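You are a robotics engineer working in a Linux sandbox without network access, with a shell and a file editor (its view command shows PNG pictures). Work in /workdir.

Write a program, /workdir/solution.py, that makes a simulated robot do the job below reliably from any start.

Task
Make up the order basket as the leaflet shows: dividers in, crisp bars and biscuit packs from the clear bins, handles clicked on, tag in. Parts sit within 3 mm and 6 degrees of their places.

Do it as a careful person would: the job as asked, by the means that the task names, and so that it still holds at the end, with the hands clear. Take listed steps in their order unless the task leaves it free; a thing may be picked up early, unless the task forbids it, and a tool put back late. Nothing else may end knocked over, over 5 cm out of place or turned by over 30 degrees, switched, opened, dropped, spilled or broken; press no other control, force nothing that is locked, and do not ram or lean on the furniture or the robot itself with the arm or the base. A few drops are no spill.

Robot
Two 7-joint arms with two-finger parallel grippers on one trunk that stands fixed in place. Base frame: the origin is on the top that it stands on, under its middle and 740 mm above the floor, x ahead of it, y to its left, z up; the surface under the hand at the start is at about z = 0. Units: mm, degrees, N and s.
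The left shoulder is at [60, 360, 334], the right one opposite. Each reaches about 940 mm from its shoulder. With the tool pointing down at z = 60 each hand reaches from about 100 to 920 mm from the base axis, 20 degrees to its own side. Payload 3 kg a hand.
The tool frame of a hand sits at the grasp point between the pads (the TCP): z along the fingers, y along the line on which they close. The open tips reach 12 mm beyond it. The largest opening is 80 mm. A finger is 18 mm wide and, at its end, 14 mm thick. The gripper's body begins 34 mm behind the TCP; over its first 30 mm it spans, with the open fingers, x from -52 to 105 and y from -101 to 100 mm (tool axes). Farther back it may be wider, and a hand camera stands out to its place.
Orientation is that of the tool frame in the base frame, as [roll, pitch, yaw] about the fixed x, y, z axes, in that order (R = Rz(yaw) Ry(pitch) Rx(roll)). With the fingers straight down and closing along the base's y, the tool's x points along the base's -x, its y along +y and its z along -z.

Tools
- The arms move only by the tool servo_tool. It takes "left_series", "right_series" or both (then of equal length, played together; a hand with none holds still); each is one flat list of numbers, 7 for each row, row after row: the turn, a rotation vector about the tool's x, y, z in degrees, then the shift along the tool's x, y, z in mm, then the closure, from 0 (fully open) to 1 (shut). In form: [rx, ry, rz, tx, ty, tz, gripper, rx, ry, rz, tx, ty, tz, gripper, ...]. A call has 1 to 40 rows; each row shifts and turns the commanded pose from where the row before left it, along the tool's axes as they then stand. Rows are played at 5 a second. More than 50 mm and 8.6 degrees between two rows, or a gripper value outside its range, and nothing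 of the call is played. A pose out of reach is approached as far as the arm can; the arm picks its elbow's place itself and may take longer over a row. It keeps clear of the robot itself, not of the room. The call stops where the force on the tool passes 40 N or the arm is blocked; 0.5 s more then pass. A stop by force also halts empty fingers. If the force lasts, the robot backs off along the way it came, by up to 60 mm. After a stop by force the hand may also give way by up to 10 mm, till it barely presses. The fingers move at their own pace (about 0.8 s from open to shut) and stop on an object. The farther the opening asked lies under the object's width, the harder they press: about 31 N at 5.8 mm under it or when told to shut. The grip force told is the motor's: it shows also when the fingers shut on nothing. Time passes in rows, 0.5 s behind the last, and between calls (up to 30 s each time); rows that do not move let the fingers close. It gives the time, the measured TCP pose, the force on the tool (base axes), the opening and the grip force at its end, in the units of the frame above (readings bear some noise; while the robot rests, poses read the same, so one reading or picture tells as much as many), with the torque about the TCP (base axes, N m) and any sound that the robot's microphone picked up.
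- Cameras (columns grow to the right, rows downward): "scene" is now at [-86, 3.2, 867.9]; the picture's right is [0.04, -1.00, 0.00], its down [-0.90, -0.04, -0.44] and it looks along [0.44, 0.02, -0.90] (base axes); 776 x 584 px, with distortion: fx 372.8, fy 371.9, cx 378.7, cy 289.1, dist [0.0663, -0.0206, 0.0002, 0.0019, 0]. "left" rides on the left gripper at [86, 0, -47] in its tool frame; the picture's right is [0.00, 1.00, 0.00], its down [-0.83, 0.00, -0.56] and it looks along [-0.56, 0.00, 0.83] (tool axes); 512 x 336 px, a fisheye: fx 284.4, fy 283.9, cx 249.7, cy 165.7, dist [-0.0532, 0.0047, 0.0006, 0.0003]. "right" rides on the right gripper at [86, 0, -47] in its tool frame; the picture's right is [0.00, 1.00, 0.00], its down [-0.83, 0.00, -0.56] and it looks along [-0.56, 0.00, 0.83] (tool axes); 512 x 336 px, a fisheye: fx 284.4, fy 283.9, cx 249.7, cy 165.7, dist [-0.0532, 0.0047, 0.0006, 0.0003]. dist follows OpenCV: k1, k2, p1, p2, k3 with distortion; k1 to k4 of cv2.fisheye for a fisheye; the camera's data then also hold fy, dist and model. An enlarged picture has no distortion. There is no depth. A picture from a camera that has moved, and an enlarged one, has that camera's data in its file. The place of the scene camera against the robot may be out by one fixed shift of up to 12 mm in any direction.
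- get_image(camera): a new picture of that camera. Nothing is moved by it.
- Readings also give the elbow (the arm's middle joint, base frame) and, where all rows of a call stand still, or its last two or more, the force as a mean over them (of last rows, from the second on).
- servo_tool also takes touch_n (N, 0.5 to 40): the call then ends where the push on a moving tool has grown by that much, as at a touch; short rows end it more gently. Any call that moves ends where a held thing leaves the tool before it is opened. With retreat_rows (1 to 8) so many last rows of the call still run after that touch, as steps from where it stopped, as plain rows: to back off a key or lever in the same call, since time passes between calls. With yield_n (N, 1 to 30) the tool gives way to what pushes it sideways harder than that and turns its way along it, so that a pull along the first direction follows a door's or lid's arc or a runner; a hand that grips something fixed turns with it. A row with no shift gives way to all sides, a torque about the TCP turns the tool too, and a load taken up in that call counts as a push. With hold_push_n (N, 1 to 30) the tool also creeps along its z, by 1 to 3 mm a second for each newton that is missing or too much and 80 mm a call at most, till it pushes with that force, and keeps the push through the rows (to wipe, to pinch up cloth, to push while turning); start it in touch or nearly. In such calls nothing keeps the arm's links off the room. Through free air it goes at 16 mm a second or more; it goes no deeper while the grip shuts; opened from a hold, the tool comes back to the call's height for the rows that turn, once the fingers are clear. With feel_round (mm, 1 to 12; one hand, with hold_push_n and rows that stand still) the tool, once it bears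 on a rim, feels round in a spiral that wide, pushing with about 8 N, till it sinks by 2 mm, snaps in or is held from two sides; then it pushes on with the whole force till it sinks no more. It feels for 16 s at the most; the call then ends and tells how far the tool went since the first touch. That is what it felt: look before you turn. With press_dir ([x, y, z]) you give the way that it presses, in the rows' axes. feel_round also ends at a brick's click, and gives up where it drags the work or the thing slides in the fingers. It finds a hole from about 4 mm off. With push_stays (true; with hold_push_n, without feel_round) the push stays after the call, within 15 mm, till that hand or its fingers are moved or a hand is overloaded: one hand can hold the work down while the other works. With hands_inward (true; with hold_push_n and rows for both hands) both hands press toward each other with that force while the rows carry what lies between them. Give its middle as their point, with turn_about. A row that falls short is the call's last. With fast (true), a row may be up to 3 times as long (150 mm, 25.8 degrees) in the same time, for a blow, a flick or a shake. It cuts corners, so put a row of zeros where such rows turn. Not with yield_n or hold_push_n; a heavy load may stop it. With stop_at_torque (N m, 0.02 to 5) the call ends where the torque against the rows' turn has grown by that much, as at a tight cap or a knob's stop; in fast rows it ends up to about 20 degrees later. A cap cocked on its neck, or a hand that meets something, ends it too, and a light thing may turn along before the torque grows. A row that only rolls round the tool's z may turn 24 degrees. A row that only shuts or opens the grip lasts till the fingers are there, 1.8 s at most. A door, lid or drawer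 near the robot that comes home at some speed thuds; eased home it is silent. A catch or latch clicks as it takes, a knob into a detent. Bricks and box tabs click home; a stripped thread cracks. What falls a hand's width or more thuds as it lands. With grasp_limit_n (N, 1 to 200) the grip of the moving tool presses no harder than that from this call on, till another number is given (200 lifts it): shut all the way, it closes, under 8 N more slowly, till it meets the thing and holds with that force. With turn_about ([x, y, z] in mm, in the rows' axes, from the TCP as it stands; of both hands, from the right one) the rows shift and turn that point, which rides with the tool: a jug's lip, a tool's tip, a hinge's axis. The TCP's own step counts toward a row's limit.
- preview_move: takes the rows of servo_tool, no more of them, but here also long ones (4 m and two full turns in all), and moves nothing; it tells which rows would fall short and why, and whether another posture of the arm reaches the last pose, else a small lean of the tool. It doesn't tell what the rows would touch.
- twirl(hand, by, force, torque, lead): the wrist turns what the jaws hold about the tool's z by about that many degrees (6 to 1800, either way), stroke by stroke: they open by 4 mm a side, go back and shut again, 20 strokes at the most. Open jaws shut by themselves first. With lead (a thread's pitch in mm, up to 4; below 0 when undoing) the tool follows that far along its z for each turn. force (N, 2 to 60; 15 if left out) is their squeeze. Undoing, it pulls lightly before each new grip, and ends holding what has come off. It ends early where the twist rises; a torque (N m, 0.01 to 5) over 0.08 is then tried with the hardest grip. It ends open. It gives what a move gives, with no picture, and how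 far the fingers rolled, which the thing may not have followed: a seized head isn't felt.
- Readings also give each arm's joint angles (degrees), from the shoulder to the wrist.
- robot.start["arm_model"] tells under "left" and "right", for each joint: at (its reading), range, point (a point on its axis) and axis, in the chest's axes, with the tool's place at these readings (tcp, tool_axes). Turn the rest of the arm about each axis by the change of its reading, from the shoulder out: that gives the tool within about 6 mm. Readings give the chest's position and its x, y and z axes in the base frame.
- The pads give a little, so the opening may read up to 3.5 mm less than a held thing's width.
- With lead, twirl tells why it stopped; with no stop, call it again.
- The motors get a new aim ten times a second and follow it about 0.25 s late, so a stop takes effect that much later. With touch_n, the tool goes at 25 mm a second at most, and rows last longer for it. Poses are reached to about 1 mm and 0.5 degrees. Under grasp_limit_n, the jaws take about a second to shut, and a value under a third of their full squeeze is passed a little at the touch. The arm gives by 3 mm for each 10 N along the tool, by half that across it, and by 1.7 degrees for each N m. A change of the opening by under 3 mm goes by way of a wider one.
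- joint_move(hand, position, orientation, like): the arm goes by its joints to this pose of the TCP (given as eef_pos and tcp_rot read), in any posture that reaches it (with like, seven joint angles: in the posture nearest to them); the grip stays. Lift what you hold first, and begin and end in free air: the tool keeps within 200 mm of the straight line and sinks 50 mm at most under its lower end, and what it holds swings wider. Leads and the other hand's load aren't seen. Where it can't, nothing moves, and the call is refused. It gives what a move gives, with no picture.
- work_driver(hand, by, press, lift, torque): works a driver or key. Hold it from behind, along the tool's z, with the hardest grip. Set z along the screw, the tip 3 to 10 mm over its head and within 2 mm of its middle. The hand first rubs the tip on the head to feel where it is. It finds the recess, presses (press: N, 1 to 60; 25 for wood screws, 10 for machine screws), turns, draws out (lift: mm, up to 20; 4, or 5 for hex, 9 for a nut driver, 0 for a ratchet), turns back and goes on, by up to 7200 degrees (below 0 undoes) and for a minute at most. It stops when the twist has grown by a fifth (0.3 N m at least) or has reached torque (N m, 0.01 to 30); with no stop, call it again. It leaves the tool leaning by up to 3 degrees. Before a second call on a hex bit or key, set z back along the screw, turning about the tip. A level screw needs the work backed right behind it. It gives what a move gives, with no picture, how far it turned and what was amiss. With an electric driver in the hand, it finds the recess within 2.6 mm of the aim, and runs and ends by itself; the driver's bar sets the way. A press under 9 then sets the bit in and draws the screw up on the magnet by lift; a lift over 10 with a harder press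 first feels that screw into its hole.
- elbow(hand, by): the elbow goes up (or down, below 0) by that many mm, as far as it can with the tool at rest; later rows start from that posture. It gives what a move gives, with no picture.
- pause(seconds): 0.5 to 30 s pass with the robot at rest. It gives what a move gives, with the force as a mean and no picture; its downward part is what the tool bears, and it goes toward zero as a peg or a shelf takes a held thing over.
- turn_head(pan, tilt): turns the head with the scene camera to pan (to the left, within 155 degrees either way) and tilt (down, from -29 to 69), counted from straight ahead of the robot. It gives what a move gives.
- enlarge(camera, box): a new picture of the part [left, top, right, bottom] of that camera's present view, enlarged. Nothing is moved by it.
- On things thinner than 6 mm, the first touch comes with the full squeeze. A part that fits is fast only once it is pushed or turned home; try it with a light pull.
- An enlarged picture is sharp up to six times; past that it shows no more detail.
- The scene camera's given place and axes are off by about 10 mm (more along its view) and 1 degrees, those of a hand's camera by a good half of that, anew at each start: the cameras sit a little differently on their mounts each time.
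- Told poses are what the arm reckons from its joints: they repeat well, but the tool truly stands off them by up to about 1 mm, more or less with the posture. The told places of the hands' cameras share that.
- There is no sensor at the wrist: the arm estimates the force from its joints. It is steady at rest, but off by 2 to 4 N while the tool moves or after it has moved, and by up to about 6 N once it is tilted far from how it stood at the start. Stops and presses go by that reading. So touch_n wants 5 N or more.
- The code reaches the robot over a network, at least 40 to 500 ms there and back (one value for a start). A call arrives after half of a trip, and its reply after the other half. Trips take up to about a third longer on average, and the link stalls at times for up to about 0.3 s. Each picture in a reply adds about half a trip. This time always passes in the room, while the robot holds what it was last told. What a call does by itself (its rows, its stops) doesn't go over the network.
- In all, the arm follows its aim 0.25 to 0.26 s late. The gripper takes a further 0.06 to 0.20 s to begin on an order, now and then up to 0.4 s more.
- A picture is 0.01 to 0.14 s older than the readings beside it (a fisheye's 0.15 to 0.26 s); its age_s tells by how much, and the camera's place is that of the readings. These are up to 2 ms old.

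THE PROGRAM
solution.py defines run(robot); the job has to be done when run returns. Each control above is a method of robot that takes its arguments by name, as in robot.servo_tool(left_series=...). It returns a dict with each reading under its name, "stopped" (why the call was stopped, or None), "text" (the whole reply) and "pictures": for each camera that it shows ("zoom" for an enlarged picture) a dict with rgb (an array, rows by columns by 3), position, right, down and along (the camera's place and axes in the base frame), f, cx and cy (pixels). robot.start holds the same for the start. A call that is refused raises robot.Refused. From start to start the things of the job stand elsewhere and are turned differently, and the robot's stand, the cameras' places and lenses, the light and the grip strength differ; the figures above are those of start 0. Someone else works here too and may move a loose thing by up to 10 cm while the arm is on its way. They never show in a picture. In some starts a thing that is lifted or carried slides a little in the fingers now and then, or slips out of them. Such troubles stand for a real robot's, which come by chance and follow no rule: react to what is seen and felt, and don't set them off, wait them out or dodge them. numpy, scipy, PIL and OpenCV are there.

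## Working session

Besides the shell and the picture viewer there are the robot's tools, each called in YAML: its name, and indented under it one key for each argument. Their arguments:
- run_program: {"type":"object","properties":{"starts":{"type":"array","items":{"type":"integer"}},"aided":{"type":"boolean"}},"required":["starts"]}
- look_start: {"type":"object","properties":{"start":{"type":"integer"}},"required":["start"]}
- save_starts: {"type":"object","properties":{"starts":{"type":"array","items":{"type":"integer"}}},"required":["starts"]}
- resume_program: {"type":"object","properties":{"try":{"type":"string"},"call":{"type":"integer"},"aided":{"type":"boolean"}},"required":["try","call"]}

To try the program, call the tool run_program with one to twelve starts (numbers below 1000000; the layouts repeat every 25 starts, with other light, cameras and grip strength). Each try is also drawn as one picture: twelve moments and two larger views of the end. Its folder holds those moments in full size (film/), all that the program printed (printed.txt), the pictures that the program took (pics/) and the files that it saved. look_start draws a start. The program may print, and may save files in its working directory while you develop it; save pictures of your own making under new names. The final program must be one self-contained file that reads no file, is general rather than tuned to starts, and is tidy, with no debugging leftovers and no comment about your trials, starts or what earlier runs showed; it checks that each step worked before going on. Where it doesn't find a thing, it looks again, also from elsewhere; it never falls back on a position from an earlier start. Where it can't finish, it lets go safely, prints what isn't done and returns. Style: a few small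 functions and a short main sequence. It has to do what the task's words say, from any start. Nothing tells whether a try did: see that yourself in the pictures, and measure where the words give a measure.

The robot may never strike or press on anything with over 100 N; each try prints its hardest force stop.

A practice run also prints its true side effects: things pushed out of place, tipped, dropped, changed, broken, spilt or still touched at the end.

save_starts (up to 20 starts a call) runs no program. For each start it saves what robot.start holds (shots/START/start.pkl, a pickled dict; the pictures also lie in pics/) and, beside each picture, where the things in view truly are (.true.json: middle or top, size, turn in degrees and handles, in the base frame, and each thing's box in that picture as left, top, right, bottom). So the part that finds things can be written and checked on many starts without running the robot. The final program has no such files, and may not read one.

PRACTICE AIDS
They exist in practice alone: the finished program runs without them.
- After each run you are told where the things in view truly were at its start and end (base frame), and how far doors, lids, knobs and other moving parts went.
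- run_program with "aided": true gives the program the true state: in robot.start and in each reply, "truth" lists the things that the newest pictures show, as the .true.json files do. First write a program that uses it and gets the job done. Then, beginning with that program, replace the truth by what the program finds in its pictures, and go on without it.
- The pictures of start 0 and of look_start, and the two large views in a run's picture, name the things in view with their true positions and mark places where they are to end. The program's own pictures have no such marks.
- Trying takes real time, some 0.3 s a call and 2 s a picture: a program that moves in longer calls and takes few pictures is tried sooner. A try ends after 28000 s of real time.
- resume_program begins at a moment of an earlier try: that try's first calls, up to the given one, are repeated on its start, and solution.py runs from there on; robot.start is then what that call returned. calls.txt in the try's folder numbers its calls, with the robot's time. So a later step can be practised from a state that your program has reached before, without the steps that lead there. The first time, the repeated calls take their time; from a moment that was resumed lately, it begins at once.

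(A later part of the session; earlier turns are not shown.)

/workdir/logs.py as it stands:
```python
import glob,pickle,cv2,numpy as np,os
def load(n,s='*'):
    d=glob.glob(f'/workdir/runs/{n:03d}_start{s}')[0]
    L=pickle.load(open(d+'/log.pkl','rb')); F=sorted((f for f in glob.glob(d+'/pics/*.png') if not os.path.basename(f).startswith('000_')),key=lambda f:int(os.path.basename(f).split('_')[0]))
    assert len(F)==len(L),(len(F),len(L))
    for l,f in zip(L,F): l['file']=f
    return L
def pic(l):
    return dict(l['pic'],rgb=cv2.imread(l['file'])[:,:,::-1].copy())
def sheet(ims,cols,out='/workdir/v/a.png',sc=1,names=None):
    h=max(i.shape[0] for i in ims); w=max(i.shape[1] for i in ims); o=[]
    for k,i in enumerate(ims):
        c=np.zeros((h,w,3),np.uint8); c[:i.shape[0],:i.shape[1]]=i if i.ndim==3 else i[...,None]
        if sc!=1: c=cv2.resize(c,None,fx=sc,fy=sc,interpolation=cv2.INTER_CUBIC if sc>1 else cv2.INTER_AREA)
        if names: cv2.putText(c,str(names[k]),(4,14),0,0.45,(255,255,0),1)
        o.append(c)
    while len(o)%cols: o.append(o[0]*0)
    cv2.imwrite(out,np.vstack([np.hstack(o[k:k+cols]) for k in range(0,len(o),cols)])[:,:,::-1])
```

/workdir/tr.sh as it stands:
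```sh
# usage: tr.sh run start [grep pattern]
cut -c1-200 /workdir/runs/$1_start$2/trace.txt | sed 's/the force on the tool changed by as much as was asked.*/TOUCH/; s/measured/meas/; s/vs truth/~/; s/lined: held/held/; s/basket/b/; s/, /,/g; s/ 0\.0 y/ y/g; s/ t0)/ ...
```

run_program:
  starts: [400,401,403,404,411,412,417,418,420,422,423,424]
  aided: true

```text
start 400: the program ran to its end; ended at 1370 s after 662 calls; force stops 0; side effects: none; picture: runs/030_start400/film.png
truly, at the start (base frame, mm): small order basket middle [317.0, 69.0, 39.0], turned -89.0 degrees; basket divider middle [468.0, 196.0, 46.0], turned -82.0 degrees; basket divider middle [505.0, -71.0, 46.0], turned -82.0 degrees; pick-up tag middle [487.0, 63.0, 34.0], turned -82.0 degrees; crisp bar middle [334.0, 496.0, 18.0], turned -87.0 degrees; crisp bar middle [335.0, 439.0, 18.0], turned -90.0 degrees; crisp bar middle [336.0, 382.0, 18.0], turned -88.0 degrees; crisp bar middle [132.0, 185.0, 14.0], turned 161.0 degrees; milk biscuit pack middle [93.0, 8.0, 15.0], turned 176.0 degrees; milk biscuit pack middle [309.0, -261.0, 19.0], turned -92.0 degrees; peach biscuit pack middle [218.0, -345.0, 19.0], turned -92.0 degrees; peach biscuit pack middle [619.0, -248.0, 15.0], turned -60.0 degrees; clip-on handle middle [465.0, 430.0, 53.0], turned 4.0 degrees; clip-on handle middle [450.0, -267.0, 53.0], turned -4.0 degrees; leaflet middle [660.0, 51.0, 133.0], turned -89.0 degrees; left handle holder middle [465.0, 430.0, 10.0], turned -86.0 degrees
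truly, at the end (base frame, mm): small order basket middle [316.0, 70.0, 39.0], turned -87.0 degrees; basket divider middle [312.0, 149.0, 42.0], turned -177.0 degrees; basket divider middle [320.0, -8.0, 42.0], turned -177.0 degrees; pick-up tag middle [397.0, 75.0, 92.0], turned -87.0 degrees; crisp bar middle [318.0, 51.0, 18.0], turned -86.0 degrees; crisp bar middle [314.0, 89.0, 18.0], turned -86.0 degrees; crisp bar middle [320.0, 15.0, 18.0], turned -88.0 degrees; crisp bar middle [314.0, 124.0, 18.0], turned -87.0 degrees; milk biscuit pack middle [276.0, 195.0, 19.0], turned -178.0 degrees; milk biscuit pack middle [343.0, 198.0, 19.0], turned 1.0 degrees; peach biscuit pack middle [289.0, -57.0, 19.0], turned -177.0 degrees; peach biscuit pack middle [356.0, -54.0, 19.0], turned 3.0 degrees; clip-on handle middle [319.0, 14.0, 111.0], turned 93.0 degrees; clip-on handle middle [313.0, 126.0, 111.0], turned -87.0 degrees; grooved post middle [260.0, 615.0, 100.0], turned 90.0 degrees
Step 7: the milk is not where it was
Step 7: there is no room for the hand
Step 7: no milk was found within reach
Step 8: no milk was found within reach
Step 8: no milk was found within reach
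The basket is made up.
Step score OK 2.4 mm 2 deg | d:0.2/0.9 b:2.4/1.5/1.0/1.0 m:0.4/1.2 p:0.7/0.6 h:0.0/0.1 t:0.6

start 401: the program ran to its end; ended at 1392 s after 600 calls; force stops 0; side effects: none; picture: runs/030_start401/film.png
truly, at the start (base frame, mm): small order basket middle [278.0, 114.0, 39.0], turned -90.0 degrees; basket divider middle [479.0, 251.0, 46.0], turned -86.0 degrees; basket divider middle [497.0, -18.0, 46.0], turned -86.0 degrees; pick-up tag middle [488.0, 116.0, 34.0], turned -86.0 degrees; crisp bar middle [395.0, 625.0, 14.0], turned -177.0 degrees; crisp bar middle [284.0, 500.0, 18.0], turned 105.0 degrees; crisp bar middle [586.0, 353.0, 14.0], turned -14.0 degrees; crisp bar middle [297.0, 402.0, 18.0], turned -92.0 degrees; milk biscuit pack middle [136.0, -6.0, 15.0], turned 90.0 degrees; milk biscuit pack middle [361.0, -189.0, 19.0], turned -93.0 degrees; peach biscuit pack middle [99.0, -198.0, 15.0], turned 16.0 degrees; peach biscuit pack middle [633.0, -299.0, 15.0], turned -92.0 degrees; clip-on handle middle [476.0, 460.0, 53.0], turned -1.0 degrees; clip-on handle middle [457.0, -255.0, 53.0], turned -2.0 degrees; leaflet middle [656.0, 38.0, 133.0], turned -94.0 degrees; left handle holder middle [476.0, 460.0, 10.0], turned -91.0 degrees
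truly, at the end (base frame, mm): small order basket middle [274.0, 115.0, 39.0], turned -90.0 degrees; basket divider middle [274.0, 36.0, 42.0], turned 180.0 degrees; basket divider middle [274.0, 194.0, 42.0], turned 180.0 degrees; pick-up tag middle [354.0, 115.0, 92.0], turned -90.0 degrees; crisp bar middle [273.0, 134.0, 18.0], turned 90.0 degrees; crisp bar middle [274.0, 60.0, 18.0], turned 90.0 degrees; crisp bar middle [273.0, 170.0, 18.0], turned 89.0 degrees; crisp bar middle [273.0, 95.0, 18.0], turned -91.0 degrees; milk biscuit pack middle [308.0, 242.0, 19.0], turned -1.0 degrees; milk biscuit pack middle [240.0, 243.0, 19.0], turned -180.0 degrees; peach biscuit pack middle [240.0, -11.0, 19.0], turned 1.0 degrees; peach biscuit pack middle [309.0, -10.0, 19.0], turned 179.0 degrees; clip-on handle middle [274.0, 59.0, 111.0], turned 90.0 degrees; clip-on handle middle [274.0, 171.0, 111.0], turned -90.0 degrees
Step 4: something is in the way of the fingers
Step 5: something is in the way of the fingers
Step 5: something is in the way of the fingers
Step 5: something is in the way of the fingers
Step 5: something is in the way of the fingers
Step 5: something is in the way of the fingers
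Step 5: something is in the way of the fingers
The basket is made up.
Step score OK 2.0 mm 1 deg | d:0.1/0.1 b:1.6/1.3/1.0/1.6 m:1.0/2.0 p:1.5/0.1 h:0.1/0.1 t:0.9

start 403: the program ran to its end; ended at 875 s after 455 calls; force stops 0; side effects: none; picture: runs/030_start403/film.png
truly, at the start (base frame, mm): small order basket middle [322.0, -380.0, 39.0], turned -89.0 degrees; basket divider middle [454.0, -241.0, 46.0], turned -88.0 degrees; basket divider middle [462.0, -511.0, 46.0], turned -88.0 degrees; pick-up tag middle [458.0, -376.0, 34.0], turned -88.0 degrees; crisp bar middle [322.0, 47.0, 18.0], turned -92.0 degrees; crisp bar middle [154.0, -126.0, 14.0], turned -9.0 degrees; crisp bar middle [315.0, -67.0, 18.0], turned -92.0 degrees; crisp bar middle [312.0, -123.0, 18.0], turned -96.0 degrees; milk biscuit pack middle [146.0, -750.0, 15.0], turned -171.0 degrees; milk biscuit pack middle [182.0, -855.0, 15.0], turned -73.0 degrees; peach biscuit pack middle [344.0, -768.0, 19.0], turned -92.0 degrees; peach biscuit pack middle [94.0, -516.0, 15.0], turned -179.0 degrees; clip-on handle middle [494.0, -39.0, 53.0], turned -20.0 degrees; clip-on handle middle [543.0, -728.0, 53.0], turned 1.0 degrees; left handle holder middle [494.0, -39.0, 10.0], turned -110.0 degrees; low crisp bar bin middle [317.0, -38.0, 18.0], turned -94.0 degrees
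truly, at the end (base frame, mm): small order basket middle [322.0, -380.0, 39.0], turned -89.0 degrees; basket divider middle [321.0, -302.0, 42.0], turned -179.0 degrees; basket divider middle [324.0, -458.0, 42.0], turned -179.0 degrees; pick-up tag middle [403.0, -379.0, 92.0], turned -89.0 degrees; crisp bar middle [322.0, -361.0, 18.0], turned -89.0 degrees; crisp bar middle [323.0, -435.0, 18.0], turned -89.0 degrees; crisp bar middle [321.0, -324.0, 18.0], turned -89.0 degrees; crisp bar middle [323.0, -398.0, 18.0], turned -88.0 degrees; milk biscuit pack middle [356.0, -253.0, 19.0], turned 1.0 degrees; milk biscuit pack middle [285.0, -254.0, 19.0], turned 1.0 degrees; peach biscuit pack middle [359.0, -505.0, 19.0], turned 1.0 degrees; peach biscuit pack middle [291.0, -506.0, 19.0], turned -179.0 degrees; clip-on handle middle [321.0, -324.0, 111.0], turned -89.0 degrees; clip-on handle middle [323.0, -436.0, 111.0], turned -89.0 degrees; decimal point tile middle [249.0, 811.0, 43.0], turned -90.0 degrees; number one tile middle [249.0, 877.0, 43.0], turned -90.0 degrees
The basket is made up.
Step score OK 2.2 mm 2 deg | d:1.0/1.2 b:0.2/1.3/0.4/1.0 m:2.2/1.1 p:0.9/1.0 h:0.1/0.0 t:0.4

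start 404: the program ran to its end; ended at 922 s after 462 calls; force stops 0; side effects: none; picture: runs/030_start404/film.png
truly, at the start (base frame, mm): small order basket middle [332.0, -6.0, 39.0], turned -90.0 degrees; basket divider middle [470.0, 155.0, 46.0], turned -90.0 degrees; basket divider middle [468.0, -115.0, 46.0], turned -90.0 degrees; pick-up tag middle [469.0, 20.0, 34.0], turned -90.0 degrees; crisp bar middle [331.0, 425.0, 18.0], turned -94.0 degrees; crisp bar middle [90.0, 122.0, 14.0], turned 139.0 degrees; crisp bar middle [318.0, 311.0, 18.0], turned -95.0 degrees; crisp bar middle [143.0, -19.0, 14.0], turned -19.0 degrees; milk biscuit pack middle [276.0, -305.0, 19.0], turned 110.0 degrees; milk biscuit pack middle [134.0, -147.0, 15.0], turned -28.0 degrees; peach biscuit pack middle [612.0, -330.0, 15.0], turned -21.0 degrees; peach biscuit pack middle [227.0, -469.0, 15.0], turned 67.0 degrees; clip-on handle middle [498.0, 366.0, 53.0], turned -10.0 degrees; clip-on handle middle [453.0, -344.0, 53.0], turned 5.0 degrees; leaflet middle [648.0, -43.0, 133.0], turned -94.0 degrees; left handle holder middle [498.0, 366.0, 10.0], turned -100.0 degrees
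truly, at the end (base frame, mm): small order basket middle [325.0, -7.0, 39.0], turned -90.0 degrees; basket divider middle [324.0, -86.0, 42.0], turned 0.0 degrees; basket divider middle [325.0, 72.0, 42.0], turned -1.0 degrees; pick-up tag middle [408.0, -8.0, 92.0], turned -90.0 degrees; crisp bar middle [325.0, -24.0, 18.0], turned -91.0 degrees; crisp bar middle [324.0, -64.0, 18.0], turned -91.0 degrees; crisp bar middle [325.0, 50.0, 18.0], turned -91.0 degrees; crisp bar middle [324.0, 12.0, 18.0], turned 88.0 degrees; milk biscuit pack middle [292.0, 118.0, 19.0], turned 0.0 degrees; milk biscuit pack middle [358.0, 117.0, 19.0], turned -1.0 degrees; peach biscuit pack middle [358.0, -133.0, 19.0], turned 1.0 degrees; peach biscuit pack middle [290.0, -132.0, 19.0], turned 179.0 degrees; clip-on handle middle [324.0, -63.0, 111.0], turned 90.0 degrees; clip-on handle middle [325.0, 49.0, 111.0], turned -90.0 degrees
The basket is made up.
Step score OK 2.4 mm 5 deg | d:0.4/0.5 b:0.8/1.0/1.1/1.8 m:2.4/1.2 p:0.4/0.9 h:0.2/0.7 t:2.1

start 411: the program ran to its end; ended at 1120 s after 508 calls; force stops 0; side effects: none; picture: runs/030_start411/film.png
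truly, at the start (base frame, mm): small order basket middle [323.0, -288.0, 39.0], turned -94.0 degrees; basket divider middle [492.0, -155.0, 46.0], turned -90.0 degrees; basket divider middle [490.0, -425.0, 46.0], turned -90.0 degrees; pick-up tag middle [491.0, -290.0, 34.0], turned -90.0 degrees; crisp bar middle [207.0, 144.0, 18.0], turned -75.0 degrees; crisp bar middle [220.0, 89.0, 18.0], turned -78.0 degrees; crisp bar middle [233.0, 34.0, 18.0], turned -75.0 degrees; crisp bar middle [587.0, 60.0, 14.0], turned -158.0 degrees; milk biscuit pack middle [632.0, -578.0, 15.0], turned -123.0 degrees; milk biscuit pack middle [292.0, -648.0, 19.0], turned 166.0 degrees; peach biscuit pack middle [189.0, -581.0, 15.0], turned 122.0 degrees; peach biscuit pack middle [375.0, -700.0, 19.0], turned -87.0 degrees; clip-on handle middle [416.0, 103.0, 53.0], turned 15.0 degrees; clip-on handle middle [477.0, -644.0, 53.0], turned 1.0 degrees; left handle holder middle [416.0, 103.0, 10.0], turned -75.0 degrees; low biscuit pack bin middle [329.0, -659.0, 18.0], turned -89.0 degrees
truly, at the end (base frame, mm): small order basket middle [322.0, -288.0, 39.0], turned -94.0 degrees; basket divider middle [327.0, -210.0, 42.0], turned 176.0 degrees; basket divider middle [317.0, -366.0, 42.0], turned 176.0 degrees; pick-up tag middle [403.0, -294.0, 92.0], turned -94.0 degrees; crisp bar middle [320.0, -306.0, 18.0], turned -94.0 degrees; crisp bar middle [324.0, -269.0, 18.0], turned -94.0 degrees; crisp bar middle [320.0, -342.0, 18.0], turned -93.0 degrees; crisp bar middle [325.0, -234.0, 18.0], turned -95.0 degrees; milk biscuit pack middle [296.0, -162.0, 19.0], turned -3.0 degrees; milk biscuit pack middle [364.0, -166.0, 19.0], turned 175.0 degrees; peach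 biscuit pack middle [347.0, -416.0, 19.0], turned 175.0 degrees; peach biscuit pack middle [280.0, -411.0, 19.0], turned 175.0 degrees; clip-on handle middle [326.0, -232.0, 111.0], turned -94.0 degrees; clip-on handle middle [318.0, -344.0, 111.0], turned 86.0 degrees
The basket is made up.
Step score OK 2.9 mm 1 deg | d:0.9/1.0 b:2.3/2.9/0.8/1.0 m:1.5/2.2 p:0.2/0.8 h:0.2/0.2 t:0.4

start 412: the program ran to its end; ended at 832 s after 297 calls; force stops 0; side effects: none; picture: runs/030_start412/film.png
truly, at the start (base frame, mm): small order basket middle [330.0, -87.0, 39.0], turned -87.0 degrees; basket divider middle [479.0, 53.0, 46.0], turned -89.0 degrees; basket divider middle [484.0, -217.0, 46.0], turned -89.0 degrees; pick-up tag middle [482.0, -82.0, 34.0], turned -89.0 degrees; crisp bar middle [325.0, 352.0, 18.0], turned -86.0 degrees; crisp bar middle [327.0, 295.0, 18.0], turned -89.0 degrees; crisp bar middle [120.0, 127.0, 14.0], turned -22.0 degrees; crisp bar middle [322.0, 164.0, 18.0], turned 96.0 degrees; milk biscuit pack middle [364.0, -592.0, 15.0], turned -128.0 degrees; milk biscuit pack middle [109.0, -125.0, 15.0], turned 23.0 degrees; peach biscuit pack middle [361.0, -435.0, 19.0], turned -88.0 degrees; clip-on handle middle [486.0, 260.0, 53.0], turned 18.0 degrees; clip-on handle middle [484.0, -475.0, 53.0], turned -15.0 degrees; leaflet middle [640.0, -110.0, 133.0], turned -96.0 degrees; left handle holder middle [486.0, 260.0, 10.0], turned -72.0 degrees; divider holder middle [482.0, -82.0, 10.0], turned -89.0 degrees
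truly, at the end (base frame, mm): small order basket middle [325.0, -88.0, 39.0], turned -87.0 degrees; basket divider middle [320.0, -9.0, 42.0], turned 3.0 degrees; basket divider middle [330.0, -167.0, 42.0], turned 4.0 degrees; pick-up tag middle [482.0, -82.0, 34.0], turned -89.0 degrees; crisp bar middle [325.0, -71.0, 18.0], turned 94.0 degrees; crisp bar middle [321.0, -32.0, 18.0], turned -85.0 degrees; crisp bar middle [327.0, -145.0, 18.0], turned 90.0 degrees; crisp bar middle [321.0, 152.0, 18.0], turned 92.0 degrees; milk biscuit pack middle [364.0, -592.0, 15.0], turned -128.0 degrees; milk biscuit pack middle [109.0, -125.0, 15.0], turned 23.0 degrees; peach biscuit pack middle [131.0, -544.0, 15.0], turned 104.0 degrees; peach biscuit pack middle [361.0, -435.0, 19.0], turned -88.0 degrees; clip-on handle middle [486.0, 260.0, 53.0], turned 18.0 degrees; clip-on handle middle [484.0, -475.0, 53.0], turned -15.0 degrees
Step 6: the fingers missed the bar
Step 6: the fingers missed the bar
Step 6: the fingers missed the bar
Step 6: the fingers missed the bar
Step 6: the fingers missed the bar
Step 6: the fingers missed the bar
Step 6: the fingers missed the bar
Step 6: the fingers missed the bar
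Step 6: the fingers missed the bar
Step 6: the fingers missed the bar
Not done: bar, milk, milk, peach, peach, handle, handle, tag
Step score BAD 370.5 mm 89 deg | d:1.2/1.2 b:1.3/0.9/1.7/36.0 m:294.1/238.5 p:222.6/228.4 h:340.0/370.5 t:95.7

start 417: the program ran to its end; ended at 1280 s after 484 calls; force stops 0; side effects: none; picture: runs/030_start417/film.png
truly, at the start (base frame, mm): small order basket middle [325.0, -373.0, 39.0], turned -91.0 degrees; basket divider middle [499.0, -277.0, 46.0], turned -94.0 degrees; basket divider middle [478.0, -547.0, 46.0], turned -94.0 degrees; pick-up tag middle [488.0, -412.0, 34.0], turned -94.0 degrees; crisp bar middle [305.0, 76.0, 18.0], turned -93.0 degrees; crisp bar middle [300.0, 19.0, 18.0], turned -96.0 degrees; crisp bar middle [294.0, -38.0, 18.0], turned -94.0 degrees; crisp bar middle [289.0, -94.0, 18.0], turned -97.0 degrees; milk biscuit pack middle [348.0, -732.0, 19.0], turned -28.0 degrees; milk biscuit pack middle [56.0, -672.0, 15.0], turned 82.0 degrees; peach biscuit pack middle [301.0, -887.0, 15.0], turned 8.0 degrees; peach biscuit pack middle [133.0, -515.0, 15.0], turned -158.0 degrees; clip-on handle middle [490.0, -63.0, 53.0], turned -5.0 degrees; clip-on handle middle [513.0, -767.0, 53.0], turned 13.0 degrees; left handle holder middle [490.0, -63.0, 10.0], turned -95.0 degrees; divider holder middle [488.0, -412.0, 10.0], turned -94.0 degrees
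truly, at the end (base frame, mm): small order basket middle [316.0, -371.0, 39.0], turned -92.0 degrees; basket divider middle [319.0, -293.0, 42.0], turned 178.0 degrees; basket divider middle [313.0, -450.0, 42.0], turned 178.0 degrees; pick-up tag middle [488.0, -412.0, 34.0], turned -94.0 degrees; crisp bar middle [316.0, -353.0, 18.0], turned 88.0 degrees; crisp bar middle [305.0, -428.0, 19.0], turned -151.0 degrees; crisp bar middle [316.0, -315.0, 18.0], turned -91.0 degrees; crisp bar middle [316.0, -391.0, 18.0], turned -92.0 degrees; milk biscuit pack middle [353.0, -245.0, 19.0], turned -2.0 degrees; milk biscuit pack middle [286.0, -244.0, 19.0], turned 177.0 degrees; peach biscuit pack middle [345.0, -498.0, 19.0], turned 179.0 degrees; peach biscuit pack middle [133.0, -515.0, 15.0], turned -158.0 degrees; clip-on handle middle [490.0, -63.0, 53.0], turned -5.0 degrees; clip-on handle middle [513.0, -767.0, 53.0], turned 13.0 degrees; decimal point tile middle [249.0, 811.0, 43.0], turned -90.0 degrees; number one tile middle [249.0, 877.0, 43.0], turned -90.0 degrees
nd finds no way to the place
Step 4: the hand finds no way to the place
Step 4: the hand finds no way to the place
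Step 10: the hand finds no way to the place
Step 10: the hand finds no way to the place
Step 10: the hand finds no way to the place
Step 10: the hand finds no way to the place
Step 10: the hand finds no way to the place
Step 10: the hand finds no way to the place
Step 10: the hand finds no way to the place
Step 10: the hand finds no way to the place
Step 10: the hand finds no way to the place
Step 10: the hand finds no way to the place
Not done: bar, peach, handle, handle, tag
Step score BAD 398.2 mm 90 deg | d:1.0/0.2 b:2.0/9.0/1.0/1.4 m:2.0/0.6 p:0.5/67.5 h:310.6/398.2 t:114.5

start 418: the program ran to its end; ended at 845 s after 456 calls; force stops 0; side effects: none; picture: runs/030_start418/film.png
truly, at the start (base frame, mm): small order basket middle [354.0, -392.0, 39.0], turned -90.0 degrees; basket divider middle [520.0, -255.0, 46.0], turned -94.0 degrees; basket divider middle [500.0, -525.0, 46.0], turned -94.0 degrees; pick-up tag middle [510.0, -390.0, 34.0], turned -94.0 degrees; crisp bar middle [326.0, 68.0, 18.0], turned -85.0 degrees; crisp bar middle [596.0, -81.0, 14.0], turned 31.0 degrees; crisp bar middle [102.0, -177.0, 14.0], turned 31.0 degrees; crisp bar middle [324.0, -66.0, 18.0], turned 95.0 degrees; milk biscuit pack middle [72.0, -605.0, 15.0], turned -146.0 degrees; milk biscuit pack middle [355.0, -668.0, 19.0], turned -92.0 degrees; peach biscuit pack middle [307.0, -762.0, 19.0], turned -118.0 degrees; peach biscuit pack middle [584.0, -672.0, 15.0], turned 43.0 degrees; clip-on handle middle [464.0, -46.0, 53.0], turned -4.0 degrees; clip-on handle middle [446.0, -779.0, 53.0], turned -1.0 degrees; low biscuit pack bin middle [310.0, -710.0, 18.0], turned -90.0 degrees; left handle holder middle [464.0, -46.0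, 10.0], turned -94.0 degrees
truly, at the end (base frame, mm): small order basket middle [354.0, -393.0, 39.0], turned -90.0 degrees; basket divider middle [355.0, -315.0, 42.0], turned -180.0 degrees; basket divider middle [355.0, -472.0, 42.0], turned -180.0 degrees; pick-up tag middle [435.0, -393.0, 92.0], turned -90.0 degrees; crisp bar middle [355.0, -376.0, 18.0], turned -90.0 degrees; crisp bar middle [355.0, -337.0, 18.0], turned 90.0 degrees; crisp bar middle [355.0, -412.0, 18.0], turned -89.0 degrees; crisp bar middle [355.0, -450.0, 18.0], turned 89.0 degrees; milk biscuit pack middle [318.0, -268.0, 19.0], turned -2.0 degrees; milk biscuit pack middle [388.0, -267.0, 19.0], turned 0.0 degrees; peach biscuit pack middle [320.0, -520.0, 19.0], turned 179.0 degrees; peach biscuit pack middle [388.0, -519.0, 19.0], turned 2.0 degrees; clip-on handle middle [354.0, -337.0, 111.0], turned -90.0 degrees; clip-on handle middle [355.0, -449.0, 111.0], turned 90.0 degrees; decimal point tile middle [249.0, 811.0, 43.0], turned -90.0 degrees; number one tile middle [249.0, 877.0, 43.0], turned -90.0 degrees
The basket is made up.
Step score OK 2.2 mm 2 deg | d:1.3/0.5 b:0.9/0.9/1.9/0.7 m:0.1/2.2 p:0.6/1.1 h:0.2/0.6 t:0.3

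start 420: the program ran to its end; ended at 1075 s after 478 calls; force stops 0; side effects: none; picture: runs/030_start420/film.png
truly, at the start (base frame, mm): small order basket middle [322.0, -89.0, 39.0], turned -91.0 degrees; basket divider middle [458.0, 49.0, 46.0], turned -90.0 degrees; basket divider middle [457.0, -221.0, 46.0], turned -90.0 degrees; pick-up tag middle [457.0, -86.0, 34.0], turned -90.0 degrees; crisp bar middle [405.0, 400.0, 14.0], turned 87.0 degrees; crisp bar middle [315.0, 279.0, 18.0], turned -91.0 degrees; crisp bar middle [530.0, 192.0, 14.0], turned -12.0 degrees; crisp bar middle [172.0, 112.0, 14.0], turned -167.0 degrees; milk biscuit pack middle [241.0, -390.0, 19.0], turned -83.0 degrees; milk biscuit pack middle [117.0, -171.0, 15.0], turned 44.0 degrees; peach biscuit pack middle [530.0, -291.0, 15.0], turned 11.0 degrees; peach biscuit pack middle [554.0, -408.0, 15.0], turned 6.0 degrees; clip-on handle middle [456.0, 240.0, 53.0], turned -2.0 degrees; clip-on handle middle [441.0, -470.0, 53.0], turned 0.0 degrees; left handle holder middle [456.0, 240.0, 10.0], turned -92.0 degrees; low crisp bar bin middle [315.0, 250.0, 18.0], turned -90.0 degrees
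truly, at the end (base frame, mm): small order basket middle [317.0, -89.0, 39.0], turned -90.0 degrees; basket divider middle [318.0, -9.0, 42.0], turned 0.0 degrees; basket divider middle [316.0, -168.0, 42.0], turned -1.0 degrees; pick-up tag middle [400.0, -89.0, 92.0], turned -90.0 degrees; crisp bar middle [317.0, -69.0, 18.0], turned 89.0 degrees; crisp bar middle [316.0, -34.0, 18.0], turned -90.0 degrees; crisp bar middle [316.0, -107.0, 18.0], turned 90.0 degrees; crisp bar middle [315.0, -144.0, 18.0], turned -92.0 degrees; milk biscuit pack middle [285.0, 38.0, 19.0], turned 0.0 degrees; milk biscuit pack middle [353.0, 37.0, 19.0], turned -1.0 degrees; peach biscuit pack middle [281.0, -214.0, 19.0], turned 0.0 degrees; peach biscuit pack middle [351.0, -214.0, 19.0], turned 0.0 degrees; clip-on handle middle [317.0, -33.0, 111.0], turned -90.0 degrees; clip-on handle middle [316.0, -145.0, 111.0], turned -90.0 degrees
Step 7: the fingers missed the milk
The basket is made up.
Step score OK 2.1 mm 4 deg | d:1.1/0.6 b:1.8/2.1/1.2/1.2 m:1.4/1.6 p:1.3/1.6 h:0.3/0.7 t:2.0

start 422: the program ran to its end; ended at 711 s after 353 calls; force stops 0; side effects: ob peach0 is still touched; picture: runs/030_start422/film.png
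truly, at the start (base frame, mm): small order basket middle [321.0, 101.0, 39.0], turned -91.0 degrees; basket divider middle [454.0, 259.0, 46.0], turned -89.0 degrees; basket divider middle [458.0, -11.0, 46.0], turned -89.0 degrees; pick-up tag middle [456.0, 124.0, 34.0], turned -89.0 degrees; crisp bar middle [372.0, 642.0, 14.0], turned -105.0 degrees; crisp bar middle [288.0, 466.0, 18.0], turned -94.0 degrees; crisp bar middle [285.0, 409.0, 18.0], turned -91.0 degrees; crisp bar middle [441.0, 417.0, 14.0], turned -24.0 degrees; milk biscuit pack middle [110.0, -103.0, 15.0], turned 11.0 degrees; milk biscuit pack middle [304.0, -219.0, 19.0], turned -94.0 degrees; peach biscuit pack middle [155.0, -224.0, 15.0], turned 4.0 degrees; peach biscuit pack middle [310.0, -336.0, 15.0], turned -82.0 degrees; clip-on handle middle [520.0, 348.0, 53.0], turned 0.0 degrees; clip-on handle middle [478.0, -227.0, 53.0], turned -19.0 degrees; leaflet middle [674.0, 105.0, 133.0], turned -90.0 degrees; divider holder middle [456.0, 124.0, 10.0], turned -89.0 degrees
truly, at the end (base frame, mm): small order basket middle [316.0, 102.0, 39.0], turned -91.0 degrees; basket divider middle [314.0, 23.0, 42.0], turned 179.0 degrees; basket divider middle [317.0, 180.0, 42.0], turned 179.0 degrees; pick-up tag middle [456.0, 124.0, 34.0], turned -89.0 degrees; crisp bar middle [314.0, 46.0, 18.0], turned -91.0 degrees; crisp bar middle [317.0, 119.0, 18.0], turned -90.0 degrees; crisp bar middle [315.0, 84.0, 18.0], turned -90.0 degrees; crisp bar middle [317.0, 157.0, 18.0], turned 88.0 degrees; milk biscuit pack middle [284.0, 229.0, 19.0], turned 179.0 degrees; milk biscuit pack middle [353.0, 226.0, 19.0], turned -1.0 degrees; peach biscuit pack middle [350.0, -22.0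, 19.0], turned -20.0 degrees; peach biscuit pack middle [310.0, -336.0, 15.0], turned -82.0 degrees; clip-on handle middle [520.0, 348.0, 53.0], turned 0.0 degrees; clip-on handle middle [478.0, -227.0, 53.0], turned -19.0 degrees; divider holder middle [456.0, 124.0, 10.0], turned -89.0 degrees; low biscuit pack bin middle [310.0, -210.0, 18.0], turned -90.0 degrees
Traceback (most recent call last):
  File "solution.py", line 1650, in run
    try: _run(SPY)
         ~~~~^^^^^
  File "solution.py", line 1618, in run
    _run0(robot); _score()
    ~~~~~^^^^^^^
  File "solution.py", line 1498, in run
    job.make_up()
    ~~~~~~~~~~~^^
  File "solution.py", line 1482, in make_up
    if not all(self.complete(step) for step in steps):
           ~~~^^^^^^^^^^^^^^^^^^^^^^^^^^^^^^^^^^^^^^^
  File "solution.py", line 1482, in <genexpr>
    if not all(self.complete(step) for step in steps):
               ~~~~~~~~~~~~~^^^^^^
  File "solution.py", line 1455, in complete
    self.settle(step)
    ~~~~~~~~~~~^^^^^^
  File "solution.py", line 1411, in settle
    before, drawn_at = error, self.draw(self.table.placed[step], self.table.place(step))
                              ~~~~~~~~~^^^^^^^^^^^^^^^^^^^^^^^^^^^^^^^^^^^^^^^^^^^^^^^^^
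  File "solution.py", line 1528, in g
    r=f(self,*a,**k)
  File "solution.py", line 1395, in draw
    arm.move(raised(arm.pose, -1.5), goal, speed=10, touch_n=18)
    ~~~~~~~~^^^^^^^^^^^^^^^^^^^^^^^^^^^^^^^^^^^^^^^^^^^^^^^^^^^^
  File "solution.py", line 1528, in g
    r=f(self,*a,**k)
  File "solution.py", line 742, in move
    return self.play(rows, **options)
           ~~~~~~~~~^^^^^^^^^^^^^^^^^
  File "solution.py", line 730, in play
    return self.note(self.robot.servo_tool(**{self.side + "_series": series}, **options))
                     ~~~~~~~~~~~~~~~~~~~~~^^^^^^^^^^^^^^^^^^^^^^^^^^^^^^^^^^^^^^^^^^^^^^
  File "solution.py", line 1630, in call
    try: r=f(**kw)
           ~^^^^^^
Refused: series must be a list of 7 to 280 entries
Traceback (most recent call last):
  File "solution.py", line 1650, in run
  File "solution.py", line 1618, in run
  File "solution.py", line 1498, in run
  File "solution.py", line 1482, in make_up
  File "solution.py", line 1482, in <genexpr>
  File "solution.py", line 1455, in complete
  File "solution.py", line 1411, in settle
  File "solution.py", line 1528, in g
  File "solution.py", line 1395, in draw
  File "solution.py", line 1528, in g
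  File "solution.py", line 742, in move
  File "solution.py", line 730, in play
  File "solution.py", line 1630, in call

start 423: the program ran to its end; ended at 485 s after 245 calls; force stops 0; side effects: ob bar2 is still touched; picture: runs/030_start423/film.png
truly, at the start (base frame, mm): small order basket middle [325.0, -295.0, 39.0], turned -90.0 degrees; basket divider middle [462.0, -169.0, 46.0], turned -85.0 degrees; basket divider middle [487.0, -438.0, 46.0], turned -85.0 degrees; pick-up tag middle [474.0, -303.0, 34.0], turned -85.0 degrees; crisp bar middle [318.0, 139.0, 18.0], turned -86.0 degrees; crisp bar middle [332.0, 83.0, 18.0], turned 100.0 degrees; crisp bar middle [114.0, -135.0, 14.0], turned 4.0 degrees; crisp bar middle [592.0, 35.0, 14.0], turned 166.0 degrees; milk biscuit pack middle [93.0, -527.0, 15.0], turned -22.0 degrees; milk biscuit pack middle [355.0, -568.0, 19.0], turned -92.0 degrees; peach biscuit pack middle [293.0, -755.0, 15.0], turned 107.0 degrees; peach biscuit pack middle [295.0, -663.0, 19.0], turned -93.0 degrees; clip-on handle middle [446.0, 46.0, 53.0], turned 1.0 degrees; clip-on handle middle [485.0, -646.0, 53.0], turned 16.0 degrees; low biscuit pack bin middle [310.0, -610.0, 18.0], turned -90.0 degrees; right handle holder middle [485.0, -646.0, 10.0], turned -74.0 degrees
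truly, at the end (base frame, mm): small order basket middle [323.0, -295.0, 39.0], turned -90.0 degrees; basket divider middle [322.0, -216.0, 42.0], turned -180.0 degrees; basket divider middle [324.0, -374.0, 42.0], turned -180.0 degrees; pick-up tag middle [474.0, -303.0, 34.0], turned -85.0 degrees; crisp bar middle [324.0, -275.0, 18.0], turned 91.0 degrees; crisp bar middle [323.0, -350.0, 18.0], turned -91.0 degrees; crisp bar middle [140.0, -35.0, 299.0], turned 5.0 degrees; crisp bar middle [323.0, -240.0, 18.0], turned -90.0 degrees; milk biscuit pack middle [93.0, -527.0, 15.0], turned -22.0 degrees; milk biscuit pack middle [355.0, -568.0, 19.0], turned -92.0 degrees; peach biscuit pack middle [293.0, -755.0, 15.0], turned 107.0 degrees; peach biscuit pack middle [295.0, -663.0, 19.0], turned -93.0 degrees; clip-on handle middle [446.0, 46.0, 53.0], turned 1.0 degrees; clip-on handle middle [485.0, -646.0, 53.0], turned 16.0 degrees; low crisp bar bin middle [321.0, 53.0, 18.0], turned -88.0 degrees; grooved post middle [260.0, 265.0, 100.0], turned 90.0 degrees
Step 6: the arm was stopped: out of reach
Step 6: the hand finds no way to the place
Step 6: the hand finds no way to the place
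Step 6: the arm finds no posture
Step 6: the arm finds no posture
Step 6: the arm finds no posture
Step 6: the arm finds no posture
Step 6: the arm finds no posture
Step 6: the arm finds no posture
Step 6: the arm finds no posture
Stopped: the arm finds no posture
Not done: bar, milk, milk, peach, peach, handle, handle, tag
Step score BAD 404.4 mm 89 deg | d:0.7/0.7 b:1.3/1.3/1.7/36.3 m:399.1/404.4 p:250.1/241.9 h:315.9/341.4 t:91.3

start 424: the program ran to its end; ended at 1060 s after 517 calls; force stops 0; side effects: none; picture: runs/030_start424/film.png
truly, at the start (base frame, mm): small order basket middle [223.0, 102.0, 39.0], turned -99.0 degrees; basket divider middle [485.0, 245.0, 46.0], turned -99.0 degrees; basket divider middle [445.0, -22.0, 46.0], turned -99.0 degrees; pick-up tag middle [465.0, 111.0, 34.0], turned -99.0 degrees; crisp bar middle [292.0, 544.0, 18.0], turned -97.0 degrees; crisp bar middle [283.0, 488.0, 18.0], turned -100.0 degrees; crisp bar middle [594.0, 452.0, 14.0], turned 52.0 degrees; crisp bar middle [264.0, 376.0, 18.0], turned -101.0 degrees; milk biscuit pack middle [105.0, -187.0, 15.0], turned 173.0 degrees; milk biscuit pack middle [313.0, -168.0, 19.0], turned -15.0 degrees; peach biscuit pack middle [473.0, -254.0, 15.0], turned -40.0 degrees; peach biscuit pack middle [355.0, -252.0, 19.0], turned -88.0 degrees; clip-on handle middle [438.0, 477.0, 53.0], turned 13.0 degrees; clip-on handle middle [578.0, -221.0, 53.0], turned -2.0 degrees; leaflet middle [674.0, 105.0, 133.0], turned -90.0 degrees; left handle holder middle [438.0, 477.0, 10.0], turned -77.0 degrees
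truly, at the end (base frame, mm): small order basket middle [223.0, 102.0, 39.0], turned -98.0 degrees; basket divider middle [234.0, 180.0, 42.0], turned 172.0 degrees; basket divider middle [212.0, 23.0, 42.0], turned -8.0 degrees; pick-up tag middle [303.0, 91.0, 92.0], turned -98.0 degrees; crisp bar middle [227.0, 120.0, 18.0], turned -98.0 degrees; crisp bar middle [217.0, 47.0, 18.0], turned -97.0 degrees; crisp bar middle [230.0, 156.0, 18.0], turned 82.0 degrees; crisp bar middle [220.0, 83.0, 18.0], turned -98.0 degrees; milk biscuit pack middle [206.0, 231.0, 19.0], turned -8.0 degrees; milk biscuit pack middle [274.0, 222.0, 19.0], turned 172.0 degrees; peach biscuit pack middle [239.0, -26.0, 19.0], turned -8.0 degrees; peach biscuit pack middle [172.0, -18.0, 19.0], turned -8.0 degrees; clip-on handle middle [215.0, 47.0, 111.0], turned 82.0 degrees; clip-on handle middle [231.0, 158.0, 111.0], turned -98.0 degrees
The basket is made up.
Step score OK 2.1 mm 1 deg | d:0.4/1.0 b:2.1/1.9/1.6/0.7 m:0.4/1.2 p:1.3/0.4 h:0.4/0.3 t:0.2
```

```bash
cd /workdir; sh tr.sh 030 412 | grep -v "meas\|inspected\|held\|lowered" | tail -48
```

```text
[160 t=406] PICK bar [324.6,339.6] right cost 3.3 [-45.0,27.0] 0 30 (0,0,0)
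[164 t=416]   bin [327.3,265.9] -88.5 [([327.0,267.0],-88.0)]
[164 t=416]   seen (-0.8 0.9 -2.0 y-0.0)
[170 t=429]   picked 29.7
[180 t=451] PICK bar [323.4,161.1] right cost 6.9 [45.0,27.0] 0 30 (0,0,10)
[184 t=469]   bin [328.5,266.6] -88.3 [([327.0,267.0],-88.0)]
[184 t=469]   seen (-0.7 1.5 -2.0 y-0.5)
Step 6: the fingers missed the bar
[190 t=486] PICK bar [322.9,162.6] right cost 8.3 [-45.0,27.0] 0 30 (180,0,-10)
[194 t=500]   bin [323.9,268.8] -87.5 [([325.0,269.0],-88.0)]
[194 t=500]   seen (1.5 1.6 -2.0 y-0.6)
Step 6: the fingers missed the bar
[200 t=517] PICK bar [320.5,158.3] left cost 6.9 [-20.0,35.0] 0 30 (0,0,0)
[207 t=541]   bin [325.0,268.3] -87.8 [([325.0,269.0],-88.0)]
[207 t=541]   seen (-0.1 0.6 -2.0 y0.1)
Step 6: the fingers missed the bar
[213 t=558] PICK bar [322.1,159.4] left cost 7.5 [20.0,35.0] 0 30 (180,0,0)
[218 t=573]   bin [325.0,267.2] -88.0 [([325.0,268.0],-88.0)]
[218 t=573]   seen (-0.0 -0.4 -2.0 y-0.1)
Step 6: the fingers missed the bar
[224 t=590] PICK bar [321.0,158.4] right cost 8.3 [20.0,35.0] 0 30 (0,0,0)
[231 t=616]   bin [326.4,266.4] -87.5 [([325.0,267.0],-88.0)]
[231 t=616]   seen (-1.2 -0.0 -2.0 y0.3)
Step 6: the fingers missed the bar
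[237 t=633] PICK bar [322.2,157.1] right cost 8.7 [-20.0,35.0] 0 30 (180,0,0)
[240 t=647]   bin [324.2,264.4] -87.5 [([325.0,265.0],-88.0)]
[240 t=647]   seen (1.0 -0.4 -2.0 y0.3)
Step 6: the fingers missed the bar
[246 t=665] PICK bar [320.0,155.3] left cost 9.6 [-45.0,27.0] 15 30 (0,0,10)
[253 t=691]   bin [324.9,263.3] -87.7 [([325.0,264.0],-88.0)]
[253 t=691]   seen (0.0 1.4 -2.0 y0.4)
Step 6: the fingers missed the bar
[259 t=708] PICK bar [321.0,152.6] left cost 9.9 [0.0,35.0] 0 30 (0,0,0)
[263 t=724]   bin [325.6,262.5] -87.9 [([325.0,263.0],-88.0)]
[263 t=724]   seen (-0.8 0.5 -2.0 y-0.1)
Step 6: the fingers missed the bar
[269 t=741] PICK bar [321.8,153.6] right cost 10.8 [0.0,35.0] 0 30 (180,0,0)
[275 t=766]   bin [324.3,261.5] -87.6 [([325.0,262.0],-88.0)]
[275 t=766]   seen (1.2 -0.6 -2.0 y0.1)
Step 6: the fingers missed the bar
[281 t=784] PICK bar [319.8,152.6] right cost 11.4 [45.0,30.0] 0 30 (180,0,-10)
[284 t=799]   bin [324.2,260.8] -87.7 [([325.0,261.0],-88.0)]
[284 t=799]   seen (1.1 1.6 -2.0 y0.5)
Step 6: the fingers missed the bar
Not done: bar,milk,milk,peach,peach,handle,handle,tag
Step score BAD 370.5 mm 89 deg | d:1.2/1.2 b:1.3/0.9/1.7/36.0 m:294.1/238.5 p:222.6/228.4 h:340.0/370.5 t:95.7
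errors {'divider': [[-1.2,0.4,0.0,0.2],[1.2,0.1,0.0,1.2]],'bar': [[-1.3,0.1,0.0,2.2],[-0.8,-0.5,0.0,-2.8],[0.8,-1.5,0.0,1.2],[0.8,36.0,0.0,1.2]],'milk': [[152.3,-251.5,-4.0,
[295 t=830] end; cpu 211.4
```

```bash
cd /workdir && sh tr.sh 030 401 | awk '/PICK bar/{f=1} /PICK milk/{f=0} f' | grep -v "meas\|inspected\|held\|lowered" | tail -48
```

```text
Step 4: something is in the way of the fingers
[159 t=353] PICK bar [280.4,498.1] left cost 9.9 [-45.0,27.0] 15 30 (0,0,0)
[163 t=368]   bin [296.7,486.0] -89.4 [([297.0,487.0],-90.0)]
[163 t=368]   seen (0.6 1.3 -2.0 y0.8)
[169 t=380]   picked 29.6
[189 t=419]   drawn r [50.0,-30.0] yaw 48 lean 0 dz 0.2
[190 t=419] PICK bar [395.6,624.0] left cost 4.7 [45.0,27.0] 0 30 (180,0,0)
[197 t=445]   bin [296.3,484.4] -89.4 []
[197 t=445]   seen (0.2 0.4 2.0 y-0.1)
Step 5: something is in the way of the fingers
[208 t=463] PICK bar [395.4,624.8] left cost 5.5 [20.0,32.0] 0 30 (180,0,0)
[212 t=481]   bin [295.3,484.2] -89.6 []
[212 t=481]   seen (0.3 -0.4 2.0 y-0.2)
Step 5: something is in the way of the fingers
[223 t=500] PICK bar [394.6,624.7] left cost 7.3 [45.0,27.0] 15 30 (180,0,0)
[227 t=520]   bin [295.4,485.0] -89.6 []
[227 t=520]   seen (-0.1 -0.3 2.0 y-0.3)
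Step 5: something is in the way of the fingers
[238 t=537] PICK bar [394.7,625.1] left cost 8.4 [-45.0,27.0] 30 30 (0,0,0)
[242 t=560]   bin [297.1,485.0] -89.0 []
[242 t=560]   seen (0.2 -0.1 2.0 y-0.3)
Step 5: something is in the way of the fingers
[253 t=576] PICK bar [394.9,624.8] left cost 9.4 [45.0,27.0] -15 30 (180,0,0)
[257 t=603]   bin [295.6,483.9] -89.5 []
[257 t=603]   seen (-1.7 0.1 2.0 y-0.2)
Step 5: something is in the way of the fingers
[268 t=621] PICK bar [395.0,626.7] left cost 10.5 [-20.0,32.0] 15 30 (0,0,0)
[272 t=650]   bin [297.0,486.8] -89.5 []
[272 t=650]   seen (0.4 0.4 2.0 y-0.8)
Step 5: something is in the way of the fingers
[283 t=668] ROOM bar [395.4,624.7] left
[286 t=700]   bin [296.4,486.3] -89.5 []
[295 t=722]   drawn l [-510.0,122.0] yaw 63 lean 0 dz -1.8
[295 t=722]   room [420.7,643.8]
[295 t=722] PICK bar [420.7,643.8] left cost 9.7 [45.0,27.0] 0 30 (0,0,0)
[300 t=740]   bin [295.9,486.7] -89.6 []
[300 t=740]   seen (1.5 -0.3 2.0 y0.3)
[306 t=751]   picked 29.4
[325 t=791]   drawn r [-17.0,-29.0] yaw -167 lean 0 dz 0.5
[326 t=791] ROOM bar [296.4,398.4] left
[331 t=824]   bin [296.0,486.4] -89.4 [([297.0,487.0],-90.0)]
[339 t=867]   drawn l [-287.0,38.0] yaw -92 lean 20 dz 2.2
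[339 t=867]   room [298.0,415.0]
[339 t=867] PICK bar [298.0,415.0] left cost 3.7 [-45.0,27.0] 15 30 (180,0,0)
[342 t=875]   bin [296.1,486.3] -89.5 [([297.0,487.0],-90.0)]
[342 t=875]   seen (-0.4 -0.7 -2.0 y-0.1)
[348 t=886]   picked 29.6
[368 t=931]   drawn r [17.0,-7.0] yaw -129 lean 0 dz 0.4
```

```bash
cd /workdir && cat > show.py <<'E'
import sys
from logs import *
ims=[];names=[]
for a in sys.argv[1:]:
    r,s,n=map(int,a.split(':')); L=load(r,s); l=min(L,key=lambda l:abs(l['n']-n)); ims.append(pic(l)['rgb']); names.append('%d:%d'%(s,l['n']))
sheet(ims,2,names=names,sc=1.4 if len(ims)<=4 else 1.2)
E
rm -f v/a.png; python3 show.py 30:412:184 30:412:207 30:401:197 30:401:286; sh tr.sh 030 401 stock; sh tr.sh 030 401 | grep -B4 -m1 "Step 4"; grep -c . runs/030_start412/trace.txt; awk '$1~/^\[18[0-9]/ || $1~/^\[2[01][0-9]/' runs/030_start412/trace.txt | cut -c1-150
```

```text
[60 t=117] stock ['right','left'] pos(260,701)0.22 bas(278,115)0.00 lea(565,46)0.23 han(456,-256)1.38 han(476,461)1.26 bar(297,403)1.74 bar(283,498)1.23 bar(586,353)0.85 bar(395,624)0.46 pea(99,-197)
[141 t=310]   meas bar True 1.00/0.82/0.77 [-0.7,-1.2,-0.2] yaw -0.6 ~ (-0.2 1.2 -0.2 y0.2) b 0.60/0.80/0.59 (-1.1 -0.6 y-0.1)
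[141 t=310] PICK bar [393.7,619.1] left cost 9.5 [-45.0,27.0] 15 30 (0,0,0)
[148 t=336]   bin [297.1,485.7] -89.4 []
[148 t=336]   seen (1.7 -0.2 2.0 y-0.3)
Step 4: something is in the way of the fingers
89
[180 t=451]   measured bar True 0.72/0.68/0.54 [-0.3, -0.8, 0.1] yaw 0.4 vs truth (-2.4 -0.4 0.1 y-0.2 t0) basket 0.60/0.81/0.72 (1.4 -1.0 0.0 y0.4 t0
[180 t=451] PICK bar [323.4, 161.1] right cost 6.9 [45.0, 27.0] 0 30 (0, 0, 10)
[184 t=469]   bin [328.5, 266.6] -88.3 [([327.0, 267.0], -88.0)]
[184 t=469]   seen (-0.7 1.5 -2.0 y-0.5 t0)
[200 t=517] PICK bar [320.5, 158.3] left cost 6.9 [-20.0, 35.0] 0 30 (0, 0, 0)
[207 t=541]   bin [325.0, 268.3] -87.8 [([325.0, 269.0], -88.0)]
[207 t=541]   seen (-0.1 0.6 -2.0 y0.1 t0)
[213 t=558] PICK bar [322.1, 159.4] left cost 7.5 [20.0, 35.0] 0 30 (180, 0, 0)
[218 t=573]   bin [325.0, 267.2] -88.0 [([325.0, 268.0], -88.0)]
[218 t=573]   seen (-0.0 -0.4 -2.0 y-0.1 t0)Traceback (most recent call last):
  File "/workdir/show.py", line 5, in <module>
    r,s,n=map(int,a.split(':')); L=load(r,s); l=min(L,key=lambda l:abs(l['n']-n)); ims.append(pic(l)['rgb']); names.append('%d:%d'%(s,l['n']))
                                   ~~~~^^^^^
  File "/workdir/logs.py", line 5, in load
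    assert len(F)==len(L),(len(F),len(L))
           ^^^^^^^^^^^^^^
AssertionError: (46, 45)
```

View /workdir/v/a.png

```text
The path /workdir/v/a.png does not exist. Please provide a valid path.
```

```bash
cd /workdir && sed -i 's/assert len(F)==len(L),/assert len(F)-len(L) in (0,1),/' logs.py; rm -f v/a.png; python3 show.py 30:412:184 30:412:207 30:401:197 30:401:286
```

```text
(no output)
```

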